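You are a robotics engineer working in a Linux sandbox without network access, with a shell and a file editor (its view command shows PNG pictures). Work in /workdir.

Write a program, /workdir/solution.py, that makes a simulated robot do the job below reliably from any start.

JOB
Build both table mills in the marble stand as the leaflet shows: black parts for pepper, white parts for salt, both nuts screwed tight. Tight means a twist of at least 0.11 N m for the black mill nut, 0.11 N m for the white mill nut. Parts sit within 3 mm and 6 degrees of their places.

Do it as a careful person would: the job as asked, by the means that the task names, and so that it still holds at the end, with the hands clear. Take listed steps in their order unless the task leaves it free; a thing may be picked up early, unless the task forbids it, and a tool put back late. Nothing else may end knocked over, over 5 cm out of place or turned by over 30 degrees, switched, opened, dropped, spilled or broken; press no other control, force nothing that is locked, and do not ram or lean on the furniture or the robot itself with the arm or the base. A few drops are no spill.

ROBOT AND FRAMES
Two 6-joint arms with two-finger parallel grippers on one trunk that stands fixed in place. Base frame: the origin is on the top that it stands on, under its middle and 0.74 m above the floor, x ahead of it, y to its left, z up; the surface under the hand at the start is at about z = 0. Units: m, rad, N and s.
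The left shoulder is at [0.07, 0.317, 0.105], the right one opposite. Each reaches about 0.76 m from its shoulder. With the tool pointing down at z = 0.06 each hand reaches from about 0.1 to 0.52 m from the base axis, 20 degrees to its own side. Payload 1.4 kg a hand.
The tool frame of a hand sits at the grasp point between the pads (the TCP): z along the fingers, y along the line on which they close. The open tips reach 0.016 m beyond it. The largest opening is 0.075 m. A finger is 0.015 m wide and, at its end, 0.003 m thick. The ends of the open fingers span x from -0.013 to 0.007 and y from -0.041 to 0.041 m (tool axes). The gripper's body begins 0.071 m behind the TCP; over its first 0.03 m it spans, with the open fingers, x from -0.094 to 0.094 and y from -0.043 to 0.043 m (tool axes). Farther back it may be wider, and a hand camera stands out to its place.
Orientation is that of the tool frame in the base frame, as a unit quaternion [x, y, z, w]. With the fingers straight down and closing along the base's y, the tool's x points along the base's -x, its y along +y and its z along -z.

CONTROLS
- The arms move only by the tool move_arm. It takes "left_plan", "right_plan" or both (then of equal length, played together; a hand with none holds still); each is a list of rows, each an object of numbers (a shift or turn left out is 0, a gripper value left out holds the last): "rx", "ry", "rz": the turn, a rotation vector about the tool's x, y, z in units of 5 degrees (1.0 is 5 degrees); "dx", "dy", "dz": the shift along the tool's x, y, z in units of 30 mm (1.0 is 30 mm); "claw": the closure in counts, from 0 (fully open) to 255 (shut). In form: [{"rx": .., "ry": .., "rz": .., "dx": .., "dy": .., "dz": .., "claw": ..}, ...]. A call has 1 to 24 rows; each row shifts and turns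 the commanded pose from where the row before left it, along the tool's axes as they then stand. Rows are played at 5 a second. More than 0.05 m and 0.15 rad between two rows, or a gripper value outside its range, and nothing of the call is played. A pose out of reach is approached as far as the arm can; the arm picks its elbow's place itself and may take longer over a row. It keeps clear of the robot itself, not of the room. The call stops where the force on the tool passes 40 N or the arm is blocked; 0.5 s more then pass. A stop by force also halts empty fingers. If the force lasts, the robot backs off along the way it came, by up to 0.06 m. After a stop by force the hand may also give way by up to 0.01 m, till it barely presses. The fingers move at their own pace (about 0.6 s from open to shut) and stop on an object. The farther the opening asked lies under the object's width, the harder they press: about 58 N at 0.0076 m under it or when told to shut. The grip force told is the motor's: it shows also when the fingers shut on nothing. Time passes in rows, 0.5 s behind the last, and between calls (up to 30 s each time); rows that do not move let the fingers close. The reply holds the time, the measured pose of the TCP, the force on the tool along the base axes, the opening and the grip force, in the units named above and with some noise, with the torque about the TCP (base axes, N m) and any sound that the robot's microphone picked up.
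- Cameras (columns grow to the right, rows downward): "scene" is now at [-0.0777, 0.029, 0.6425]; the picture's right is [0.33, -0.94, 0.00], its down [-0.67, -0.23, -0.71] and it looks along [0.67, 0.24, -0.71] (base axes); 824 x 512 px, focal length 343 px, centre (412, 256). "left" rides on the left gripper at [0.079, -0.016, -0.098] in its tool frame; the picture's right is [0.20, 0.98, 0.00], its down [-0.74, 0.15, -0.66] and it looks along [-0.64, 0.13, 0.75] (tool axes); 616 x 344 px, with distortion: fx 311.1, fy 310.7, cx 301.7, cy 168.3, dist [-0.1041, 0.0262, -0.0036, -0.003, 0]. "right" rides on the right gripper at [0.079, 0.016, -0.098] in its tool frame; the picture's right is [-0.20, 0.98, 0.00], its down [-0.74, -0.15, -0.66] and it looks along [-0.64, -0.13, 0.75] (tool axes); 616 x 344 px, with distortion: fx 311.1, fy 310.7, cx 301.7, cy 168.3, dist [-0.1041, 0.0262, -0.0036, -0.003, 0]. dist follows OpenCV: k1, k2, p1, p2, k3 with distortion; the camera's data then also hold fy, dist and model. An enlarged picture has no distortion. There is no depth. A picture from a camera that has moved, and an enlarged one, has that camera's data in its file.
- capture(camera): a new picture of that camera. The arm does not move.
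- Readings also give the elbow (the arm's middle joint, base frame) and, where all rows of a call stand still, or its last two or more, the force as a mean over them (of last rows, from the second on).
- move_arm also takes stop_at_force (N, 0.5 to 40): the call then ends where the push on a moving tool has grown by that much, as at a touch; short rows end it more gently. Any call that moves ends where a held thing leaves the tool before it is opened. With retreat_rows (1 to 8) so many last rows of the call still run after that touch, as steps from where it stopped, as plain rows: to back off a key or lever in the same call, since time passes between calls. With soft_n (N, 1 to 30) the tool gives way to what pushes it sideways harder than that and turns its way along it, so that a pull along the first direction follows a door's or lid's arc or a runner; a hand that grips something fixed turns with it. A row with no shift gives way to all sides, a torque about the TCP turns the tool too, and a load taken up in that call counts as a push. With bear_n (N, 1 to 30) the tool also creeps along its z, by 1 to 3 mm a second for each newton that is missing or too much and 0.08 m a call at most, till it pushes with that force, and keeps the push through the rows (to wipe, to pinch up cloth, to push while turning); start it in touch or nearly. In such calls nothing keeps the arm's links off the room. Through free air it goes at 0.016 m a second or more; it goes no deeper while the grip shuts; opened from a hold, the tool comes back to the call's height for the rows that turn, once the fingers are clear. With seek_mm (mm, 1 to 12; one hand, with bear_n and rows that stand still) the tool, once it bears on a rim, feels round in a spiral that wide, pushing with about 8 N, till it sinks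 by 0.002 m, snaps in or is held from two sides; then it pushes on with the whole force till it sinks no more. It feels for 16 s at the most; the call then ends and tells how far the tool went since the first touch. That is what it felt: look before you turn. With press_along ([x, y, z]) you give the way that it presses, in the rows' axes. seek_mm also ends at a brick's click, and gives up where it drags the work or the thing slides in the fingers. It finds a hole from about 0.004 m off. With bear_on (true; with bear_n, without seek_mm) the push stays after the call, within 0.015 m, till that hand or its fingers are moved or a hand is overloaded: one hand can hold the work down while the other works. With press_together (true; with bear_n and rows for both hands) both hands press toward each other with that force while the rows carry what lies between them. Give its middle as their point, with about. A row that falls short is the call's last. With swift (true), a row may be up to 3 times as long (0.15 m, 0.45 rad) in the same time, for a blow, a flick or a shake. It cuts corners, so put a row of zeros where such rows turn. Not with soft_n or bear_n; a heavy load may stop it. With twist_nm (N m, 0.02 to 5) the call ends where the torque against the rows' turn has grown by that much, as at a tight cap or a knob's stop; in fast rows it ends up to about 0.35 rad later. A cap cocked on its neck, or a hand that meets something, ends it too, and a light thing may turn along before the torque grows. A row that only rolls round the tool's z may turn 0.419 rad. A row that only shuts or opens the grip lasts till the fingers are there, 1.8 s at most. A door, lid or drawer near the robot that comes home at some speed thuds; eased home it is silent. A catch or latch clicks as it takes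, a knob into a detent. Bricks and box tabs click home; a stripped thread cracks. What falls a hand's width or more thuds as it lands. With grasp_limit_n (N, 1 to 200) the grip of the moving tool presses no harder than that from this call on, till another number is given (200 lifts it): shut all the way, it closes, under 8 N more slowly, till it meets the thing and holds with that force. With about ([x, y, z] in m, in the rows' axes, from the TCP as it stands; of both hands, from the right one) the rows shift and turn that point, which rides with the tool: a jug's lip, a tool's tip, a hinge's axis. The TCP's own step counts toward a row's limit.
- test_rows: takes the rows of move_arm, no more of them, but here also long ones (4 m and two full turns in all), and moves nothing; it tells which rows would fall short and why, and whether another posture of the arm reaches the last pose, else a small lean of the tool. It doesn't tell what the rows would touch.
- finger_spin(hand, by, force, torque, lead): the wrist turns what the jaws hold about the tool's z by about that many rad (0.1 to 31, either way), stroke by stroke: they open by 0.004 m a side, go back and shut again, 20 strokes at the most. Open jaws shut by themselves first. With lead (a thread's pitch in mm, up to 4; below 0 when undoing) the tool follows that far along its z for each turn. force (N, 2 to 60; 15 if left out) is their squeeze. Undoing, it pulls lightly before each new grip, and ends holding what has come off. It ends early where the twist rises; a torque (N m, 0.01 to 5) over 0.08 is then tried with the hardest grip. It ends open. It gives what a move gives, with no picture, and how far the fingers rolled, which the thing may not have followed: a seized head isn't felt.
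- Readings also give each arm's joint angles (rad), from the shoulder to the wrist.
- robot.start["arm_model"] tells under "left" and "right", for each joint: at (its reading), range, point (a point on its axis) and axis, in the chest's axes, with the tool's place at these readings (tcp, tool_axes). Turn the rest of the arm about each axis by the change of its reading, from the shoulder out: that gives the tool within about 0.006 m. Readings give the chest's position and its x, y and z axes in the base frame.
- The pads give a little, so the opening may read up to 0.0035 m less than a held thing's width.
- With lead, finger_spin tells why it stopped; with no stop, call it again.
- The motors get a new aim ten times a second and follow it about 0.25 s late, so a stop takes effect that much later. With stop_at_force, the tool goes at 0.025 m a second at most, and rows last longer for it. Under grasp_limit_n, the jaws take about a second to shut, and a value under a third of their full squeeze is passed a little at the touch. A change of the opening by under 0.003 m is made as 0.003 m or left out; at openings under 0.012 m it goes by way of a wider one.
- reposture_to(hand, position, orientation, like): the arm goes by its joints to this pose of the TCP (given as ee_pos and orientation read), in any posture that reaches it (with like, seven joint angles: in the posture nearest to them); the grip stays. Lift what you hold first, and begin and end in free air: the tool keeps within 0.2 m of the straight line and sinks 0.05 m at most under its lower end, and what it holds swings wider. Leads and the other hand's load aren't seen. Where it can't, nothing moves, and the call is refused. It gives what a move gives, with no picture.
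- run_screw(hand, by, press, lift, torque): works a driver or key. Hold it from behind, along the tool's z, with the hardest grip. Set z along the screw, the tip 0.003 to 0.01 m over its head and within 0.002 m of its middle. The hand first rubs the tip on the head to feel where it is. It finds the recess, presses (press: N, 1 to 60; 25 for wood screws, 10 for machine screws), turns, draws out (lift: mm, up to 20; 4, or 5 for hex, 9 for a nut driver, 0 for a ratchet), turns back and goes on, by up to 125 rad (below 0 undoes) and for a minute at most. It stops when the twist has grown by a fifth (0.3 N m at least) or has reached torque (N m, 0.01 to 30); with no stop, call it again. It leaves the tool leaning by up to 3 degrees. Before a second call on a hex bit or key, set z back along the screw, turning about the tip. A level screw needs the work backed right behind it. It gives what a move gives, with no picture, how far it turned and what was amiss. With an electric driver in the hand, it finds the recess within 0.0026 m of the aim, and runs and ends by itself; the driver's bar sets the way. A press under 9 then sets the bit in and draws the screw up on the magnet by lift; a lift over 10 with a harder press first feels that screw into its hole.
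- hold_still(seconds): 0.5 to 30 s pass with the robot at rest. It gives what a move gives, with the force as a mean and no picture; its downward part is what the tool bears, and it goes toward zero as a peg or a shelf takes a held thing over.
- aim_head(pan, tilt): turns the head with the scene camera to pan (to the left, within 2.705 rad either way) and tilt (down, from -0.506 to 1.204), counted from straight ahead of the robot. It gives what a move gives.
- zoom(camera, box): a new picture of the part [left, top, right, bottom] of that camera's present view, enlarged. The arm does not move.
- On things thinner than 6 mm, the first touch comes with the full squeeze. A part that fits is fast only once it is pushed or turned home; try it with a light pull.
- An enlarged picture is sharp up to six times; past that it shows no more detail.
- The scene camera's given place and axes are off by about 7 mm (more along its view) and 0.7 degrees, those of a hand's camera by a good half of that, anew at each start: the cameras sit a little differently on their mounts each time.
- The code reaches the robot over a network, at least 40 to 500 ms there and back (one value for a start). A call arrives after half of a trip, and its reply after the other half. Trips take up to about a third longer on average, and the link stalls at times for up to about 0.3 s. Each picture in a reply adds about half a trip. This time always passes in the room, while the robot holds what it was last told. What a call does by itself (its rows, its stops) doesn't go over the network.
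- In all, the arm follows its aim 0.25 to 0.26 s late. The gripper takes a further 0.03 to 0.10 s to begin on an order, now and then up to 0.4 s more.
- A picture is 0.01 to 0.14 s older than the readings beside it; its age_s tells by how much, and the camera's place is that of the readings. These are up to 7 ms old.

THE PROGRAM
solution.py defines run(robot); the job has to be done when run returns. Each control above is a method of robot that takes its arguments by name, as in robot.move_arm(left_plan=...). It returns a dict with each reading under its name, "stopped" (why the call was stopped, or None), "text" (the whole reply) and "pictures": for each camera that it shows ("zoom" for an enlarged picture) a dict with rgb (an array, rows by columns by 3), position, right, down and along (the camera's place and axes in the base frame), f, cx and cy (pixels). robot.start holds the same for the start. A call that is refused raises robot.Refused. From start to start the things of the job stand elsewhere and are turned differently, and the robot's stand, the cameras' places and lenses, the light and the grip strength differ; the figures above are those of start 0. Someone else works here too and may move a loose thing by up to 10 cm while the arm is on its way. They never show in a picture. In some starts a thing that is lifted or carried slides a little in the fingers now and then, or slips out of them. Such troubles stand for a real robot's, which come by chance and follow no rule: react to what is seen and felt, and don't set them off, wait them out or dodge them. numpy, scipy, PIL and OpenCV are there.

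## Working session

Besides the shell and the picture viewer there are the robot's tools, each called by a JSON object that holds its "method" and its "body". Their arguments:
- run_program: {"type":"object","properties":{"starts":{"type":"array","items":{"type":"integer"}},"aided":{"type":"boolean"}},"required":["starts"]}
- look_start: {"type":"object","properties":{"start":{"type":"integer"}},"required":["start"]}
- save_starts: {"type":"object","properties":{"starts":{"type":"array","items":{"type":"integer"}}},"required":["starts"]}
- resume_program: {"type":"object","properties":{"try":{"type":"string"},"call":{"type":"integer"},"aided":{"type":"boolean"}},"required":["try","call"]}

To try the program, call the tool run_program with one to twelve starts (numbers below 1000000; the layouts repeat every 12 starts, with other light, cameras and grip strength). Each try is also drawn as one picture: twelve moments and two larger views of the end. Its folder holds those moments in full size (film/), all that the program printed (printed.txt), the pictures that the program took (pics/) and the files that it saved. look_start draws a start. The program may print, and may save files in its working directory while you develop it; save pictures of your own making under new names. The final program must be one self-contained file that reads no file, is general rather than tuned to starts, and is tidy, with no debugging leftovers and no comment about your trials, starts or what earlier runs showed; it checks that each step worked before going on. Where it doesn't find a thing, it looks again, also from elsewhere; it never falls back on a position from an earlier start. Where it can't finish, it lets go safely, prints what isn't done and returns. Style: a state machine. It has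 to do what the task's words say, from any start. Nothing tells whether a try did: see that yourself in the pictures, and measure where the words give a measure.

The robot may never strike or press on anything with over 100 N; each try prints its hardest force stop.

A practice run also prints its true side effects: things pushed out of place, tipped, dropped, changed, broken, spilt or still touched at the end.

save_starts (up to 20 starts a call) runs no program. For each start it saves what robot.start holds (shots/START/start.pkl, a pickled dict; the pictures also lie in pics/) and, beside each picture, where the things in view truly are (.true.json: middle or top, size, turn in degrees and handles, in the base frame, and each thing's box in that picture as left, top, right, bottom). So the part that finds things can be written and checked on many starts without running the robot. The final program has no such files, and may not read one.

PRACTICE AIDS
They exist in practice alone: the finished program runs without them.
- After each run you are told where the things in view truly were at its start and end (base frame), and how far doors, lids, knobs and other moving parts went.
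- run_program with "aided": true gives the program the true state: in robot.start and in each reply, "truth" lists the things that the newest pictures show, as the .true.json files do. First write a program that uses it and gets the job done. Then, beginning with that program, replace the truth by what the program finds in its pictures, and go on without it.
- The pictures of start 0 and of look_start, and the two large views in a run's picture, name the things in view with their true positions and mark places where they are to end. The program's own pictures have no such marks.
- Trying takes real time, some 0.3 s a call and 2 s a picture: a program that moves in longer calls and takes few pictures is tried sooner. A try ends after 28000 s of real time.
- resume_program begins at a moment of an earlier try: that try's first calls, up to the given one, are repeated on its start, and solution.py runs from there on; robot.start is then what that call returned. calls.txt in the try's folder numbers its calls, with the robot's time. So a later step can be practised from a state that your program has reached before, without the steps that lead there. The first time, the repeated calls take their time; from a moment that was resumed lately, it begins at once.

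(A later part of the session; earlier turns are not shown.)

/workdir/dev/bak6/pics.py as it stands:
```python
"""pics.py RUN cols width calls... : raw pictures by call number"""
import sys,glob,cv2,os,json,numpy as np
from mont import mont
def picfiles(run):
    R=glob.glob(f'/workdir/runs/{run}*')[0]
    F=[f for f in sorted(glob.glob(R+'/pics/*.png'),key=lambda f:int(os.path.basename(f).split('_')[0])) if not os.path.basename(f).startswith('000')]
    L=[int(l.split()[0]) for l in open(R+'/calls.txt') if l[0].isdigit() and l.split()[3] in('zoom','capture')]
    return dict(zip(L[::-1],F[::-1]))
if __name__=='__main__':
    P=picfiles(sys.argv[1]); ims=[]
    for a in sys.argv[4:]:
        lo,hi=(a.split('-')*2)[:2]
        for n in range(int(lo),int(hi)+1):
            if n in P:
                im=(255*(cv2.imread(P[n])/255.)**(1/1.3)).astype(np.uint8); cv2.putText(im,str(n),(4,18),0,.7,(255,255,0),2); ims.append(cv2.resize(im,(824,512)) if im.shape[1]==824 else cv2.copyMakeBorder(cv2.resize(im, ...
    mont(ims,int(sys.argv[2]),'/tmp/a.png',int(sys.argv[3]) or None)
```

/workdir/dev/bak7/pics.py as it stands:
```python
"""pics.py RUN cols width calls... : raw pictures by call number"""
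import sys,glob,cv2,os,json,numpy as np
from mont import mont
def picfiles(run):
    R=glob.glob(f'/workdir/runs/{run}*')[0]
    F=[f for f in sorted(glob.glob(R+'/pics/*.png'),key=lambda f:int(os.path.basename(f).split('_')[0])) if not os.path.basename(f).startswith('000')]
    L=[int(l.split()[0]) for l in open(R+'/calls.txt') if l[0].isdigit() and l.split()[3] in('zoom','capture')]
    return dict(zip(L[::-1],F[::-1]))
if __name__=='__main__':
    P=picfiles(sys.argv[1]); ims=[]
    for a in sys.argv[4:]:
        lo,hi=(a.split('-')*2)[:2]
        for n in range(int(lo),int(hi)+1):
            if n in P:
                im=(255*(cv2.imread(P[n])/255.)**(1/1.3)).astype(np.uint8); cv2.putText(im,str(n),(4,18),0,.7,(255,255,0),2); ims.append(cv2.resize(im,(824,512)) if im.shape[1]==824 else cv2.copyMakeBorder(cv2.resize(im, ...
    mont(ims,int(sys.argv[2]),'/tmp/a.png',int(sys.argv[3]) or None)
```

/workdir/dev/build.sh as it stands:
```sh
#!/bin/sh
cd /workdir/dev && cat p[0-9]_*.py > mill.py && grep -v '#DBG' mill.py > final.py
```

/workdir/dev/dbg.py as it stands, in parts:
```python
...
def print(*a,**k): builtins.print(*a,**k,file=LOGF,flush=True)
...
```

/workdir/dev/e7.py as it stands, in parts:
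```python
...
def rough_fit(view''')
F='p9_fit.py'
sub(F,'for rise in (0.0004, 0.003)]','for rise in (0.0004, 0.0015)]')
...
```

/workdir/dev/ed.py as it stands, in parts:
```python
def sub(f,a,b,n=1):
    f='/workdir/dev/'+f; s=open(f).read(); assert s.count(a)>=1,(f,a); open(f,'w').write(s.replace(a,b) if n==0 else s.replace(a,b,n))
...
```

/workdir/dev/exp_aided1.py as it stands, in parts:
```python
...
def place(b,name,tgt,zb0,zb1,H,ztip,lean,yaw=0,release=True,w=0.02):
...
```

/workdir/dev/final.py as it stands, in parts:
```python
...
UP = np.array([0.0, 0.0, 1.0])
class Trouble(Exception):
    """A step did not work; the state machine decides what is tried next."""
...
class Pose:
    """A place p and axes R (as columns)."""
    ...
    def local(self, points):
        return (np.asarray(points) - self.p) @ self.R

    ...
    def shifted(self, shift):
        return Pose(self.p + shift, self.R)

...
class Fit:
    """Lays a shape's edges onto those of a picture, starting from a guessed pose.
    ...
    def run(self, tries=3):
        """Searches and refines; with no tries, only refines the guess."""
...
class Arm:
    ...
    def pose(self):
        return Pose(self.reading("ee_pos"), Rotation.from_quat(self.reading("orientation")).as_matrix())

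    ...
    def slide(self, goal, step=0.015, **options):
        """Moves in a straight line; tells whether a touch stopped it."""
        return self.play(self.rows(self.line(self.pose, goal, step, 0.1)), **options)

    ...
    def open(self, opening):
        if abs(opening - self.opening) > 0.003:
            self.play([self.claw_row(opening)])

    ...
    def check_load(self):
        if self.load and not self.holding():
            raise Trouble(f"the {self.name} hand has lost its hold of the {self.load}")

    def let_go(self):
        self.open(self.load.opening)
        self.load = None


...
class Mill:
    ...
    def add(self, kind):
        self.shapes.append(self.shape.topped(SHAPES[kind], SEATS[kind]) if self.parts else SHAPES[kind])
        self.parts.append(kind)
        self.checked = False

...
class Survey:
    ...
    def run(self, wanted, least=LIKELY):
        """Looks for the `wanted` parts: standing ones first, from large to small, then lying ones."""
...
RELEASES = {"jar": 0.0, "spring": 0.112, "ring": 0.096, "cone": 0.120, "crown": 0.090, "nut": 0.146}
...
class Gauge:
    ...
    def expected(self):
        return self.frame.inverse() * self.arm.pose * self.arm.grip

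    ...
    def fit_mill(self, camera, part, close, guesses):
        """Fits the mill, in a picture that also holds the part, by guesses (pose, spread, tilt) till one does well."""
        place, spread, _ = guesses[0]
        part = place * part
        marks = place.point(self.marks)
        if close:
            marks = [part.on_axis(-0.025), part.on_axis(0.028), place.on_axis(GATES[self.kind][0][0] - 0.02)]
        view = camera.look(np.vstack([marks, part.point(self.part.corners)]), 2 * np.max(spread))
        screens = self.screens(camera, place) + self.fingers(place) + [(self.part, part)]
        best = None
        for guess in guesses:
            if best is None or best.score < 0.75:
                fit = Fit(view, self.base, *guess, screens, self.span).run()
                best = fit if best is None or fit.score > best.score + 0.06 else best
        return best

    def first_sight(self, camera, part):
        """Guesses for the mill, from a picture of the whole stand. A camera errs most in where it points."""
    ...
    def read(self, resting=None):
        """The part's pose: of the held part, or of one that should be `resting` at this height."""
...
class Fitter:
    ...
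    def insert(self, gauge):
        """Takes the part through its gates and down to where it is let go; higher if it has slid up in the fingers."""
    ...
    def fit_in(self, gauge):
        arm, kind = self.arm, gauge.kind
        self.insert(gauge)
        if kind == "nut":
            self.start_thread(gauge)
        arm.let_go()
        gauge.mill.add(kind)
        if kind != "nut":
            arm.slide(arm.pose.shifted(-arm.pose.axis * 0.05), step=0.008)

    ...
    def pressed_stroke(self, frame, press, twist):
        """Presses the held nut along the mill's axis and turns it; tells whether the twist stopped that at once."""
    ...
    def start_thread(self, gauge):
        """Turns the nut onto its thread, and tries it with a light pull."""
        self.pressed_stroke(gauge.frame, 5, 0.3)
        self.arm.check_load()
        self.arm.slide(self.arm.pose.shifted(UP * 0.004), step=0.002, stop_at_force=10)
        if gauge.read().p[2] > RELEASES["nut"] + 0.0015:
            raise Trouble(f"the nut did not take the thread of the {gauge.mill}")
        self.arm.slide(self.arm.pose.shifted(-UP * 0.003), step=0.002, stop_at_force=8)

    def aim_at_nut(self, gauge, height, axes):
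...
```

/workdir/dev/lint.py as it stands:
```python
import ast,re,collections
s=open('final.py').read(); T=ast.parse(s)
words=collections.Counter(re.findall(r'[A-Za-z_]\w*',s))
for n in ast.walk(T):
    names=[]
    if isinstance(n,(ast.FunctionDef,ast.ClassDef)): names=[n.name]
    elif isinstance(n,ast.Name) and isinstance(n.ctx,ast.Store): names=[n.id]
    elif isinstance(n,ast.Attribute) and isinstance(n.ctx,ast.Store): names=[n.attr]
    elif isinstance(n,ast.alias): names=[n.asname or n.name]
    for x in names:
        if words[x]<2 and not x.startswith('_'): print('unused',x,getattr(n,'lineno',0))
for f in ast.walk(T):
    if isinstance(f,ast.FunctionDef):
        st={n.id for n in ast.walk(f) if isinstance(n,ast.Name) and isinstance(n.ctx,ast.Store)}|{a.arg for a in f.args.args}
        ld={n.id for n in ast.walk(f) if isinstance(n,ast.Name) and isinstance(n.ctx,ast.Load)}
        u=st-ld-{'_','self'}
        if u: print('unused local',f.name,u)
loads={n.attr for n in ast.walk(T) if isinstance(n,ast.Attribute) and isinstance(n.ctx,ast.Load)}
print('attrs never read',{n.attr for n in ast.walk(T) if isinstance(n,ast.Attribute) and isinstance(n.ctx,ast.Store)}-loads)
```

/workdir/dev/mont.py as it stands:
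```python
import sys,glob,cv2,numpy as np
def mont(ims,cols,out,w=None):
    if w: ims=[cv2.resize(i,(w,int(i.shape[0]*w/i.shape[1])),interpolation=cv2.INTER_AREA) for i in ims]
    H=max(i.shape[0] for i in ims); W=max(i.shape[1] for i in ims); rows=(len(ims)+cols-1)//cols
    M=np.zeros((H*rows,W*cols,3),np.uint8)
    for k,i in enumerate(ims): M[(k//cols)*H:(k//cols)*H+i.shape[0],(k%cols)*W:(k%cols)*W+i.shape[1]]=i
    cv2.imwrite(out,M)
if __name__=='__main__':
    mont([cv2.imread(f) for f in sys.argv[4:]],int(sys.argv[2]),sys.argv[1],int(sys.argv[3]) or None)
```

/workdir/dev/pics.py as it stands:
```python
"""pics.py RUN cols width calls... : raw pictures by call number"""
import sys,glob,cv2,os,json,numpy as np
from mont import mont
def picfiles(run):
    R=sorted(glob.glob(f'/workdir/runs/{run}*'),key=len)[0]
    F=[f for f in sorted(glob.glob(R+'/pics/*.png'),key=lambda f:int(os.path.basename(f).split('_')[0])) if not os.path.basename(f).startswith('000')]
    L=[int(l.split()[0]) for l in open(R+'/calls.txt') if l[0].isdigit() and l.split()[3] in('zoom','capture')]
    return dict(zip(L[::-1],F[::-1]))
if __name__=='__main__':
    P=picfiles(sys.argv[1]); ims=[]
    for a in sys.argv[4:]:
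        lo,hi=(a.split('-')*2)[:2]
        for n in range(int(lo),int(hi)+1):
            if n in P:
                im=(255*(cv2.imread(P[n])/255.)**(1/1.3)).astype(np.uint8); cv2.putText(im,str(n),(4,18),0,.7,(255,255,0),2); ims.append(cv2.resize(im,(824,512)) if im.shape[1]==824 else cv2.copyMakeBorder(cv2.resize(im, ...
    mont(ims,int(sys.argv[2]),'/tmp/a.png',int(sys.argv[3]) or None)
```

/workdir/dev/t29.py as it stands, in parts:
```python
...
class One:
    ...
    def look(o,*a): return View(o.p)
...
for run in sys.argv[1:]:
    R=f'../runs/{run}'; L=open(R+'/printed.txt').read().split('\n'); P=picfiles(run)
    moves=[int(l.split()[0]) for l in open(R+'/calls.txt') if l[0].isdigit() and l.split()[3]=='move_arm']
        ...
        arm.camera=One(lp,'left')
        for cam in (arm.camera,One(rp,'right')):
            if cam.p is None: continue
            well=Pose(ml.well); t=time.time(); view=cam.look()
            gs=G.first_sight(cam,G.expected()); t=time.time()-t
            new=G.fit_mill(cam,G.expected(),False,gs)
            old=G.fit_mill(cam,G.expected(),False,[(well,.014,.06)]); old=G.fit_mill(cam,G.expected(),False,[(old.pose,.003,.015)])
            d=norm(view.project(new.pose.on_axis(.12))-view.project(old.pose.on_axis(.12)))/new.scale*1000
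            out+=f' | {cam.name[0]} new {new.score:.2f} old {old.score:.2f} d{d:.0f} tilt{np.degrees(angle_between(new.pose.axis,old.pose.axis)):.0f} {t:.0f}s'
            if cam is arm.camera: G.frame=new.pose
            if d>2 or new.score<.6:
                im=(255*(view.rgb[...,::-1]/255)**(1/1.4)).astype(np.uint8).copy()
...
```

```bash
cd /workdir/dev; python - <<'E'
s=open('t29.py').read()
a=s.index("        for cam in (arm.camera"); 
s=s[:a]+'''        for cam in (arm.camera,One(rp,'right')):
            if cam.p is None: continue
            view=cam.look(); well=Pose(ml.well)
            gs=G.first_sight(cam,G.expected())
            fits=[G.fit_mill(cam,G.expected(),False,[g]) for g in gs]
            if cam is arm.camera: fits=fits[::-1]; G.frame=max(fits,key=lambda f:f.score).pose
            e=well.local(view.eye)
            out+=f' | {cam.name[0]} ez {e[2]*1000:.0f} '+' '.join(f'{(f.pose.local(view.eye)[2]-e[2])*1000:+.0f}:{f.score:.2f}' for f in fits)
        print(out,flush=True)
'''
open('t87.py','w').write(s)
E
(python t87.py 034_start37 034_start40 034_start41 034_start42 034_start43 034_start44 034_start45 034_start46 > /tmp/o1 2>&1 &  python t87.py 036_start39 036_start47 036_start48 036_start49 036_start50 036_start54 036_start56 036_start57 036_start58 > /tmp/o2 2>&1; wait); cat /tmp/o1 /tmp/o2 | cut -c6-
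```

```text
back (most recent call last):
e "/workdir/dev/t87.py", line 15, in <module>
naps=sorted(int(f.split('/')[-1][:-4]) for f in glob.glob(R+'/snap/*'))
e "/workdir/dev/t87.py", line 15, in <genexpr>
naps=sorted(int(f.split('/')[-1][:-4]) for f in glob.glob(R+'/snap/*'))
            ~~~^^^^^^^^^^^^^^^^^^^^^^^
Error: invalid literal for int() with base 10: 'first'
back (most recent call last):
e "/workdir/dev/t87.py", line 15, in <module>
naps=sorted(int(f.split('/')[-1][:-4]) for f in glob.glob(R+'/snap/*'))
e "/workdir/dev/t87.py", line 15, in <genexpr>
naps=sorted(int(f.split('/')[-1][:-4]) for f in glob.glob(R+'/snap/*'))
            ~~~^^^^^^^^^^^^^^^^^^^^^^^
Error: invalid literal for int() with base 10: 'first'
```

```bash
cd /workdir/dev; sed -i "s#/snap/\*')#/snap/*.pkl')#; s#R+'/printed.txt'#R+'/log.txt'#" t87.py
(python t87.py 034_start37 034_start40 034_start41 034_start42 034_start43 034_start44 034_start45 034_start46 > /tmp/o1 2>&1 &  python t87.py 036_start39 036_start47 036_start48 036_start49 036_start50 036_start54 036_start56 036_start57 036_start58 > /tmp/o2 2>&1; wait); cat /tmp/o1 /tmp/o2 | cut -c6- | head -200
```

```text
37 267 spr | l ez 264 -1:0.67 -1:0.67 | r ez 186 -8:0.73 -21:0.73
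37 342 spr | l ez 265 -2:0.74 -3:0.74 | r ez 173 -4:0.78 -11:0.76
37 391 rin | l ez 257 -1:0.73 -1:0.73 | r ez 193 -0:0.71 -12:0.70
37 476 rin | l ez 264 -1:0.71 -3:0.71 | r ez 174 -2:0.76 -6:0.77
37 530 con | l ez 262 -1:0.65 -2:0.65 | r ez 193 -3:0.64 -13:0.64
37 592 con | l ez 247 +1:0.75 +0:0.75 | r ez 178 -3:0.72 -8:0.74
37 643 cro | l ez 278 +0:0.57 +0:0.56 | r ez 195 -4:0.62 -13:0.63
37 704 cro | l ez 277 -1:0.69 -3:0.70 | r ez 179 -4:0.60 -11:0.70
37 760 nut | l ez 261 -4:0.74 -4:0.75 | r ez 190 -7:0.70 -13:0.70
37 919 nut | l ez 247 -3:0.78 -3:0.78 | r ez 181 -3:0.57 -6:0.55
40 231 spr | l ez 265 +1:0.72 +2:0.73 | r ez 228 -3:0.78 -11:0.79
40 330 spr | l ez 266 +0:0.80 -0:0.80 | r ez 175 -1:0.76 -8:0.76
40 391 rin | l ez 268 +1:0.74 +2:0.76 | r ez 228 -2:0.76 -9:0.78
40 451 rin | l ez 266 +2:0.74 -0:0.74 | r ez 176 -2:0.75 -5:0.75
40 504 con | l ez 264 +1:0.74 +0:0.74 | r ez 228 -4:0.79 -12:0.78
40 554 con | l ez 261 +4:0.75 +7:0.73 | r ez 177 -3:0.79 -6:0.78
40 617 cro | l ez 277 +1:0.66 +2:0.63 | r ez 233 -3:0.71 -16:0.72
40 674 cro | l ez 278 +2:0.84 +1:0.83 | r ez 182 -6:0.73 -10:0.73
40 736 nut | l ez 262 -3:0.75 -3:0.77 | r ez 243 -7:0.73 -11:0.72
40 889 nut | l ez 261 -3:0.72 -4:0.72 | r ez 176 -4:0.65 -4:0.66
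41 187 spr | l ez 255 +0:0.71 +1:0.72 | r ez 231 -2:0.76 -3:0.76
41 245 spr | l ez 259 +0:0.78 -0:0.77 | r ez 178 +2:0.82 +1:0.82
41 300 rin | l ez 226 -1:0.72 -4:0.73 | r ez 210 -3:0.72 -4:0.71
41 350 rin | l ez 241 -0:0.77 -1:0.76 | r ez 178 +1:0.75 +0:0.76
41 404 con | l ez 251 +0:0.68 +0:0.69 | r ez 222 -4:0.77 -4:0.77
41 454 con | l ez 256 +3:0.78 +2:0.79 | r ez 176 -4:0.76 -3:0.77
41 501 cro | l ez 268 +1:0.59 -2:0.56 | r ez 230 -3:0.69 -4:0.71
41 564 cro | l ez 270 +1:0.78 +1:0.80 | r ez 175 -5:0.70 -3:0.72
41 633 nut | l ez 252 -0:0.73 -1:0.73 | r ez 248 -6:0.80 -6:0.79
41 807 nut | l ez 253 -2:0.72 -2:0.72 | r ez 175 -2:0.66 +0:0.65
42 226 spr | l ez 260 +0:0.70 -1:0.70 | r ez 185 +0:0.84 -8:0.80
42 324 spr | l ez 266 +1:0.74 -0:0.74 | r ez 178 -5:0.81 -8:0.81
42 377 rin | l ez 239 -1:0.72 -2:0.73 | r ez 185 -1:0.77 -7:0.73
42 426 rin | l ez 260 +1:0.74 -0:0.74 | r ez 175 -4:0.71 -7:0.71
42 486 con | l ez 256 -1:0.74 -2:0.75 | r ez 185 -3:0.77 -7:0.75
42 553 con | l ez 257 +0:0.68 -1:0.68 | r ez 176 -3:0.67 -4:0.67
42 602 cro | l ez 272 +1:0.75 -0:0.75 | r ez 190 -8:0.76 -11:0.75
42 696 cro | l ez 273 +2:0.61 +1:0.61 | r ez 180 -5:0.71 -8:0.70
42 763 nut | l ez 256 -2:0.73 -3:0.73 | r ez 246 -8:0.64 -11:0.65
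42 941 nut | l ez 257 -1:0.75 -1:0.75 | r ez 176 -3:0.50 -5:0.50
43 244 spr | l ez 267 +2:0.70 +2:0.72 | r ez 184 -9:0.68 -24:0.64
43 296 spr | l ez 264 +1:0.78 +2:0.79 | r ez 175 -9:0.74 -23:0.73
43 347 rin | l ez 266 +2:0.73 +4:0.74 | r ez 266 +0:0.75 -13:0.74
43 404 rin | l ez 264 +1:0.72 +2:0.72 | r ez 176 -8:0.70 -19:0.70
43 461 con | l ez 227 +2:0.69 +3:0.69 | r ez 210 -7:0.68 -26:0.67
43 517 con | l ez 216 +0:0.72 +2:0.71 | r ez 177 -11:0.71 -14:0.72
43 588 cro | l ez 276 +4:0.60 +5:0.61 | r ez 230 -4:0.63 -18:0.63
43 685 cro | l ez 278 +1:0.75 +3:0.74 | r ez 182 -10:0.69 -15:0.68
43 745 nut | l ez 263 +3:0.76 +3:0.77 | r ez 269 -8:0.62 -21:0.70
43 939 nut | l ez 263 +2:0.66 +1:0.66 | r ez 176 -8:0.60 -12:0.59
44 170 spr | l ez 267 +1:0.70 +2:0.69 | r ez 185 -9:0.74 -12:0.74
44 308 spr | l ez 266 +1:0.73 +0:0.71 | r ez 173 -3:0.72 -8:0.72
44 402 rin | l ez 265 +2:0.72 +2:0.73 | r ez 192 +0:0.68 -4:0.67
44 453 rin | l ez 230 +1:0.73 +1:0.72 | r ez 177 -5:0.72 -8:0.72
44 504 con | l ez 237 +1:0.66 +1:0.66 | r ez 182 -4:0.67 -8:0.66
44 566 con | l ez 268 +2:0.74 +1:0.74 | r ez 177 -8:0.72 -10:0.71
44 621 cro | l ez 262 +3:0.58 +2:0.58 | r ez 185 -7:0.68 -10:0.67
44 688 cro | l ez 241 +0:0.68 -2:0.66 | r ez 181 -8:0.72 -10:0.72
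44 742 nut | l ez 258 -1:0.77 -1:0.78 | r ez 191 -11:0.66 -12:0.64
44 920 nut | l ez 261 -1:0.67 -1:0.68 | r ez 176 -7:0.60 -8:0.60
45 164 spr | l ez 261 +2:0.70 +1:0.69 | r ez 231 -5:0.80 -9:0.81
45 212 spr | l ez 240 +1:0.83 +0:0.83 | r ez 178 -1:0.77 -6:0.77
45 263 rin | l ez 268 +2:0.75 +1:0.75 | r ez 230 -2:0.74 -7:0.73
45 373 rin | l ez 264 +2:0.74 +1:0.74 | r ez 175 -3:0.74 -5:0.75
45 429 con | l ez 260 +3:0.72 +2:0.73 | r ez 224 -4:0.74 -7:0.74
45 487 con | l ez 265 +0:0.75 -1:0.75 | r ez 178 -5:0.76 -7:0.77
45 578 cro | l ez 275 +3:0.53 -4:0.58 | r ez 229 -4:0.71 -10:0.70
45 660 cro | l ez 248 +1:0.74 -2:0.73 | r ez 183 -8:0.73 -9:0.72
45 723 nut | l ez 260 -0:0.79 -0:0.79 | r ez 246 -8:0.78 -10:0.78
45 943 nut | l ez 258 -3:0.73 -3:0.74 | r ez 175 -4:0.62 -5:0.62
46 158 spr | l ez 263 +2:0.66 +3:0.66 | r ez 186 -2:0.77 -3:0.77
46 205 spr | l ez 261 +2:0.76 +1:0.75 | r ez 176 -0:0.83 +0:0.83
46 260 rin | l ez 263 +2:0.69 +2:0.68 | r ez 186 -2:0.73 -3:0.74
46 314 rin | l ez 264 +2:0.73 +1:0.72 | r ez 175 -0:0.83 -0:0.80
46 364 con | l ez 261 +2:0.65 +1:0.65 | r ez 184 -1:0.71 -2:0.71
46 410 con | l ez 262 +2:0.75 +2:0.74 | r ez 175 -5:0.79 -3:0.77
46 457 cro | l ez 273 +1:0.57 +2:0.58 | r ez 189 -2:0.71 -1:0.71
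46 514 cro | l ez 263 +3:0.78 +2:0.77 | r ez 177 -7:0.72 -6:0.74
46 570 nut | l ez 260 +2:0.78 +2:0.78 | r ez 246 -4:0.73 -6:0.75
46 740 nut | l ez 261 +1:0.71 +1:0.72 | r ez 175 -0:0.64 -1:0.67
39 185 spr | l ez 245 +1:0.70 +0:0.70 | r ez 187 -8:0.76 -15:0.75
39 619 spr | l ez 253 +1:0.73 +1:0.73 | r ez 185 -9:0.75 -16:0.74
39 719 spr | l ez 268 +1:0.79 +0:0.78 | r ez 173 -3:0.79 -8:0.79
39 766 rin | l ez 266 +1:0.77 +1:0.77 | r ez 182 -5:0.73 -13:0.71
39 827 rin | l ez 270 -0:0.76 -1:0.75 | r ez 177 -2:0.52 -2:0.49
39 923 con | l ez 260 +1:0.75 +1:0.75 | r ez 174 -7:0.75 -33:0.75
39 998 con | l ez 259 +1:0.70 +0:0.70 | r ez 189 -6:0.70 -12:0.69
39 1049 cro | l ez 279 +1:0.65 -2:0.64 | r ez 190 -8:0.73 -15:0.74
39 1140 cro | l ez 278 +1:0.79 -0:0.79 | r ez 182 -9:0.73 -13:0.73
39 1206 nut | l ez 242 -1:0.77 -1:0.76 | r ez 247 -8:0.76 -17:0.75
39 1381 nut | l ez 260 -1:0.79 -2:0.79 | r ez 174 -8:0.62 -11:0.62
47 233 spr | l ez 267 +2:0.66 +3:0.68 | r ez 186 -3:0.64 -4:0.64
47 829 spr | l ez 264 +2:0.77 +2:0.76 | r ez 174 -0:0.74 +1:0.73
47 880 rin | l ez 262 +0:0.68 +1:0.69 | r ez 184 -4:0.61 -5:0.61
47 1076 rin | l ez 263 +2:0.74 +1:0.74 | r ez 175 -1:0.72 +0:0.71
47 1135 con | l ez 226 +3:0.70 +4:0.71 | r ez 184 -1:0.61 -1:0.61
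47 1236 cro | l ez 272 +2:0.61 +3:0.62 | r ez 186 -2:0.60 -1:0.60
47 1309 cro | l ez 245 +1:0.59 +1:0.60 | r ez 186 -5:0.61 -3:0.60
47 1441 nut | l ez 257 +4:0.76 +4:0.76 | r ez 201 -1:0.64 -5:0.62
47 1661 nut | l ez 257 +2:0.78 +2:0.79 | r ez 184 +1:0.52 -2:0.55
48 338 spr | l ez 265 +0:0.68 -1:0.69 | r ez 182 -4:0.69 -1:0.69
48 384 spr | l ez 271 +1:0.72 +0:0.73 | r ez 176 +2:0.77 +1:0.77
48 435 rin | l ez 268 -0:0.72 -2:0.71 | r ez 185 -1:0.70 +0:0.70
48 484 rin | l ez 228 +2:0.76 +2:0.76 | r ez 177 +2:0.77 +1:0.76
48 539 con | l ez 263 +1:0.67 -0:0.67 | r ez 184 -2:0.68 -0:0.68
48 585 con | l ez 261 +1:0.73 +0:0.73 | r ez 176 -0:0.76 -1:0.77
48 685 cro | l ez 249 +4:0.58 +5:0.59 | r ez 188 -3:0.68 -1:0.68
48 775 cro | l ez 276 +1:0.78 +0:0.77 | r ez 180 -4:0.69 -2:0.70
48 836 nut | l ez 261 +2:0.80 +2:0.81 | r ez 245 -5:0.79 -4:0.79
48 1022 nut | l ez 261 +1:0.73 +0:0.73 | r ez 174 +2:0.61 -0:0.61
50 424 spr | l ez 269 +4:0.78 +4:0.78 | r ez 193 -8:0.74 -9:0.74
50 562 spr | l ez 225 +1:0.79 +1:0.79 | r ez 184 -1:0.75 -5:0.77
50 609 rin | l ez 229 -1:0.78 -4:0.78 | r ez 194 -5:0.68 -7:0.67
50 685 rin | l ez 235 +1:0.70 -0:0.70 | r ez 179 -5:0.77 -7:0.78
50 747 con | l ez 265 +2:0.73 +2:0.72 | r ez 194 -2:0.67 -7:0.67
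50 799 con | l ez 261 +3:0.79 +3:0.79 | r ez 190 -7:0.75 -7:0.75
50 846 cro | l ez 277 -1:0.62 -1:0.62 | r ez 198 -8:0.72 -8:0.71
50 914 cro | l ez 272 -0:0.72 -1:0.71 | r ez 187 -8:0.72 -8:0.72
50 1030 nut | l ez 260 +1:0.76 +0:0.76 | r ez 193 -6:0.72 -9:0.71
50 1249 nut | l ez 261 -1:0.77 -1:0.78 | r ez 182 -5:0.60 -6:0.60
54 282 spr | l ez 264 +1:0.74 -0:0.76 | r ez 186 +2:0.80 -5:0.76
54 335 spr | l ez 259 +1:0.72 -1:0.72 | r ez 176 -6:0.66 -11:0.67
54 382 rin | l ez 241 +0:0.75 +0:0.75 | r ez 187 -0:0.73 -6:0.72
54 474 rin | l ez 261 +1:0.75 -0:0.74 | r ez 176 -6:0.64 -8:0.65
54 525 con | l ez 262 -2:0.74 -2:0.74 | r ez 185 -3:0.72 -7:0.70
54 580 con | l ez 258 +0:0.72 -0:0.71 | r ez 175 -4:0.58 -5:0.59
54 627 cro | l ez 273 +2:0.77 +1:0.76 | r ez 187 -6:0.65 -9:0.67
54 746 cro | l ez 271 +2:0.59 +1:0.59 | r ez 178 -5:0.61 -7:0.60
54 849 nut | l ez 258 -3:0.66 -3:0.66 | r ez 192 -10:0.53 -13:0.54
54 1068 nut | l ez 258 -1:0.79 -2:0.78 | r ez 173 -0:0.50 -7:0.50
56 191 spr | l ez 264 +1:0.71 +2:0.70 | r ez 186 -7:0.72 -9:0.71
56 421 spr | l ez 265 +2:0.75 +1:0.75 | r ez 176 -5:0.73 -10:0.73
56 478 rin | l ez 264 +1:0.67 +2:0.68 | r ez 184 -4:0.68 -8:0.69
56 535 rin | l ez 229 +1:0.72 +1:0.72 | r ez 178 -7:0.70 -9:0.70
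56 703 con | l ez 221 +3:0.66 +5:0.67 | r ez 192 -3:0.62 -8:0.60
56 766 con | l ez 262 +2:0.74 +0:0.74 | r ez 179 -10:0.72 -11:0.71
56 837 cro | l ez 256 +0:0.56 +0:0.56 | r ez 188 -7:0.66 -9:0.66
56 1030 cro | l ez 274 +2:0.80 -0:0.78 | r ez 179 -8:0.71 -11:0.71
56 1092 nut | l ez 254 -0:0.75 -1:0.74 | r ez 192 -8:0.65 -11:0.64
56 1319 nut | l ez 262 -2:0.74 -2:0.74 | r ez 175 -5:0.57 -8:0.56
57 360 spr | l ez 269 +3:0.73 +1:0.72 | r ez 231 -7:0.79 -13:0.79
57 408 spr | l ez 243 +0:0.82 -0:0.83 | r ez 177 -3:0.78 -8:0.78
57 459 rin | l ez 270 +3:0.75 -0:0.74 | r ez 229 -3:0.73 -10:0.73
57 563 rin | l ez 274 +1:0.74 +0:0.73 | r ez 176 -3:0.76 -7:0.76
57 616 con | l ez 267 +2:0.71 +1:0.71 | r ez 228 -6:0.70 -11:0.70
57 692 con | l ez 275 +1:0.74 -0:0.73 | r ez 176 -8:0.73 -10:0.73
57 819 cro | l ez 245 -0:0.59 -8:0.63 | r ez 233 -6:0.69 -12:0.68
58 184 spr | l ez 258 +3:0.70 +3:0.70 | r ez 184 -2:0.74 -0:0.75
58 565 spr | l ez 263 +1:0.77 +1:0.77 | r ez 175 +2:0.80 +5:0.78
58 620 rin | l ez 262 +2:0.71 +2:0.71 | r ez 183 -0:0.75 +1:0.74
58 717 rin | l ez 262 +2:0.76 +1:0.75 | r ez 176 +2:0.78 +4:0.79
58 767 con | l ez 256 +3:0.71 +3:0.71 | r ez 186 -2:0.73 +1:0.72
58 813 con | l ez 258 +2:0.75 +2:0.74 | r ez 174 +0:0.77 +2:0.77
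58 860 cro | l ez 271 +2:0.61 +1:0.60 | r ez 186 -3:0.72 +0:0.72
58 992 cro | l ez 273 +3:0.77 +1:0.77 | r ez 180 -4:0.73 +1:0.71
58 1042 nut | l ez 258 +1:0.78 +2:0.79 | r ez 245 -3:0.80 -1:0.80
58 1208 nut | l ez 257 +1:0.74 +1:0.74 | r ez 176 +5:0.62 +3:0.62
```

```bash
cd /workdir/dev; cat > e160.py <<'E'
from ed import *
f='p9_fit.py'
sub(f,'''        best = None
        for guess in guesses:
            if best is None or best.score < 0.75:
                fit = Fit(view, self.base, *guess, screens, self.span).run()
                best = fit if best is None or fit.score > best.score + 0.06 else best
        return best
''','''        best, best_merit = None, -np.inf
        for guess in guesses:
            if best_merit < 0.75:
                fit = Fit(view, self.base, *guess, screens, self.span).run()
                # Taken as edge-on, the rims fall together and score too well; but the camera's height is known.
                astray = fit.pose.local(view.eye)[2] - (view.eye - self.mill.well)[2]
                merit = fit.score - 15 * max(abs(astray) - 0.015, 0.0)
                if merit > best_merit + 0.06:
                    best, best_merit = fit, merit
        return best
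''')
sub(f,'''        self.insert(gauge)
        if kind == "nut":
            self.start_thread(gauge)
        arm.let_go()
        gauge.mill.add(kind)
''','''        self.insert(gauge)
        gauge.mill.add(kind)        # so a mishap now ends with letting go: a nut on its thread would lift the mill
        if kind == "nut":
            self.start_thread(gauge)
        arm.let_go()
''')
sub(f,'''        self.pressed_stroke(gauge.frame, 5, 0.3)
        self.arm.check_load()
        self.arm.slide(self.arm.pose.shifted(UP * 0.004), step=0.002, stop_at_force=10)
        if gauge.read().p[2] > RELEASES["nut"] + 0.0015:
            raise Trouble(f"the nut did not take the thread of the {gauge.mill}")
        self.arm.slide(self.arm.pose.shifted(-UP * 0.003), step=0.002, stop_at_force=8)
''','''        resting = gauge.place.p[2]
        self.pressed_stroke(gauge.frame, 5, 0.3)
        self.arm.check_load()
        self.arm.slide(self.arm.pose.shifted(UP * 0.004), step=0.002, stop_at_force=10)
        rise = max(gauge.read().p[2] - resting, 0.0)
        self.arm.slide(self.arm.pose.shifted(-UP * (0.003 + rise)), step=0.002, stop_at_force=8)
        if rise > 0.0015:
            raise Trouble(f"the nut did not take the thread of the {gauge.mill}")
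''')
E
python e160.py && sh build.sh && python lint.py; awk 'length>120' final.py; python t85.py | grep " G "; sed -n 1,20p p8_pick.py
```

```text
unused local votes {'guess'}
unused local try_out {'lying', 'kinds'}
attrs never read set()
1078 1083 G [ -1.7 -10.7 178.8] tool z [304.2 108.7 207.2]
1085 1087 G [ -1.9   1.4 158.8] tool z [303.7 120.4 188.4]
1089 1091 G [ -0.3   0.6 157.4] tool z [305.2 119.8 186.5]
1093 1095 G [  0.5   0.9 152.8] tool z [306.1 120.  182.1]
1097 1099 G [  1.7   0.8 148.4] tool z [306.6 118.9 176.4]
1101 1103 G [  1.3   1.1 148.2] tool z [306.2 118.8 176.2]
1105 1107 G [ -0.7  -0.7 146.2] tool z [307.1 118.1 174.5]
1109 1111 G [  3.1  -1.4 148.3] tool z [308.4 118.4 176.5]
1220 1225 G [ -4.   -6.  176.3] tool z [302.2 112.6 204.5]
1227 1229 G [ -1.7  -2.3 158.4] tool z [304.7 117.6 186.8]
1231 1233 G [  2.   -0.4 157. ] tool z [308.1 118.7 185.6]
1235 1237 G [ -0.1   1.4 153.2] tool z [305.8 119.8 182.4]
1239 1241 G [  0.2   1.  153.3] tool z [306.4 119.6 182.1]
1243 1245 G [  1.1   0.5 153.1] tool z [306.6 118.4 181.7]
1247 1249 G [  0.    0.3 150.9] tool z [305.7 118.2 179.8]
1251 1253 G [ -1.2   0.2 146.1] tool z [306.4 118.  174.3]
1255 1257 G [  2.3  -1.  148.1] tool z [307.6 118.2 175.9]
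1259 1261 G [ -0.2   0.8 146.1] tool z [306.  119.8 173.9]
1263 1265 G [  1.7  -0.3 148.2] tool z [308.1 119.1 175.9]
1267 1269 G [  2.7  -0.8 153.6] tool z [308.6 118.  182. ]
1271 1273 G [  2.5  -0.7 153.6] tool z [308.2 118.2 182.2]
1275 1277 G [  1.5   0.1 153.5] tool z [307.4 118.9 182.2]
1279 1281 G [  0.3   0.4 146. ] tool z [305.8 120.5 174. ]
1283 1285 G [ -0.5  -0.7 146.3] tool z [306.6 121.1 174.1]
1289 1291 G [  0.   -0.7 145.8] tool z [312.9 129.8 173.8]


# ---------------------------------------------------------------------------------- picking and putting down

# How high over a part's underside the fingertips take it.
HOLDS = {"jar": 0.076, "spring": 0.011, "ring": 0.012, "cone": 0.009, "crown": 0.025, "nut": 0.005}
# The tilts from which a part rights itself.
TOPPLES = {"jar": 0.25, "spring": 0.55, "ring": 0.8, "cone": 0.5, "crown": 0.65, "nut": 0.8}
GRIP_FORCE = 30
# Heights of a part's underside over the well's floor: where it may catch on its way in, each with the
# play that it has there; and where it is let go.
GATES = {"jar": [(0.014, 1.2 * MM)], "spring": [(0.148, 1.5 * MM), (0.140, 0.7 * MM)],
         "ring": [(0.148, 4 * MM), (0.102, 0.95 * MM)], "cone": [(0.148, 1.5 * MM), (0.140, 0.6 * MM)],
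         "crown": [(0.148, 4 * MM), (0.103, 1.2 * MM), (0.096, 0.7 * MM)], "nut": [(0.149, 1.2 * MM)]}
HOVERS = {kind: gates[0][0] + 0.025 for kind, gates in GATES.items()}
RELEASES = {"jar": 0.0, "spring": 0.112, "ring": 0.096, "cone": 0.120, "crown": 0.090, "nut": 0.146}


class Gone(Trouble):
    """A part is not where it was thought to be."""
```

```bash
cd /workdir/dev; sh build.sh; cp final.py ../solution.py; mkdir -p bak16; cp p[0-9]_*.py final.py bak16/; python -c "import ast;ast.parse(open('../solution.py').read())"; grep -c DBG ../solution.py; rm -rf ../runs/049_start117/pics ../runs/051_start74/pics ../runs/025_*/pics ../runs/027_*/pics
```

```text
0
```

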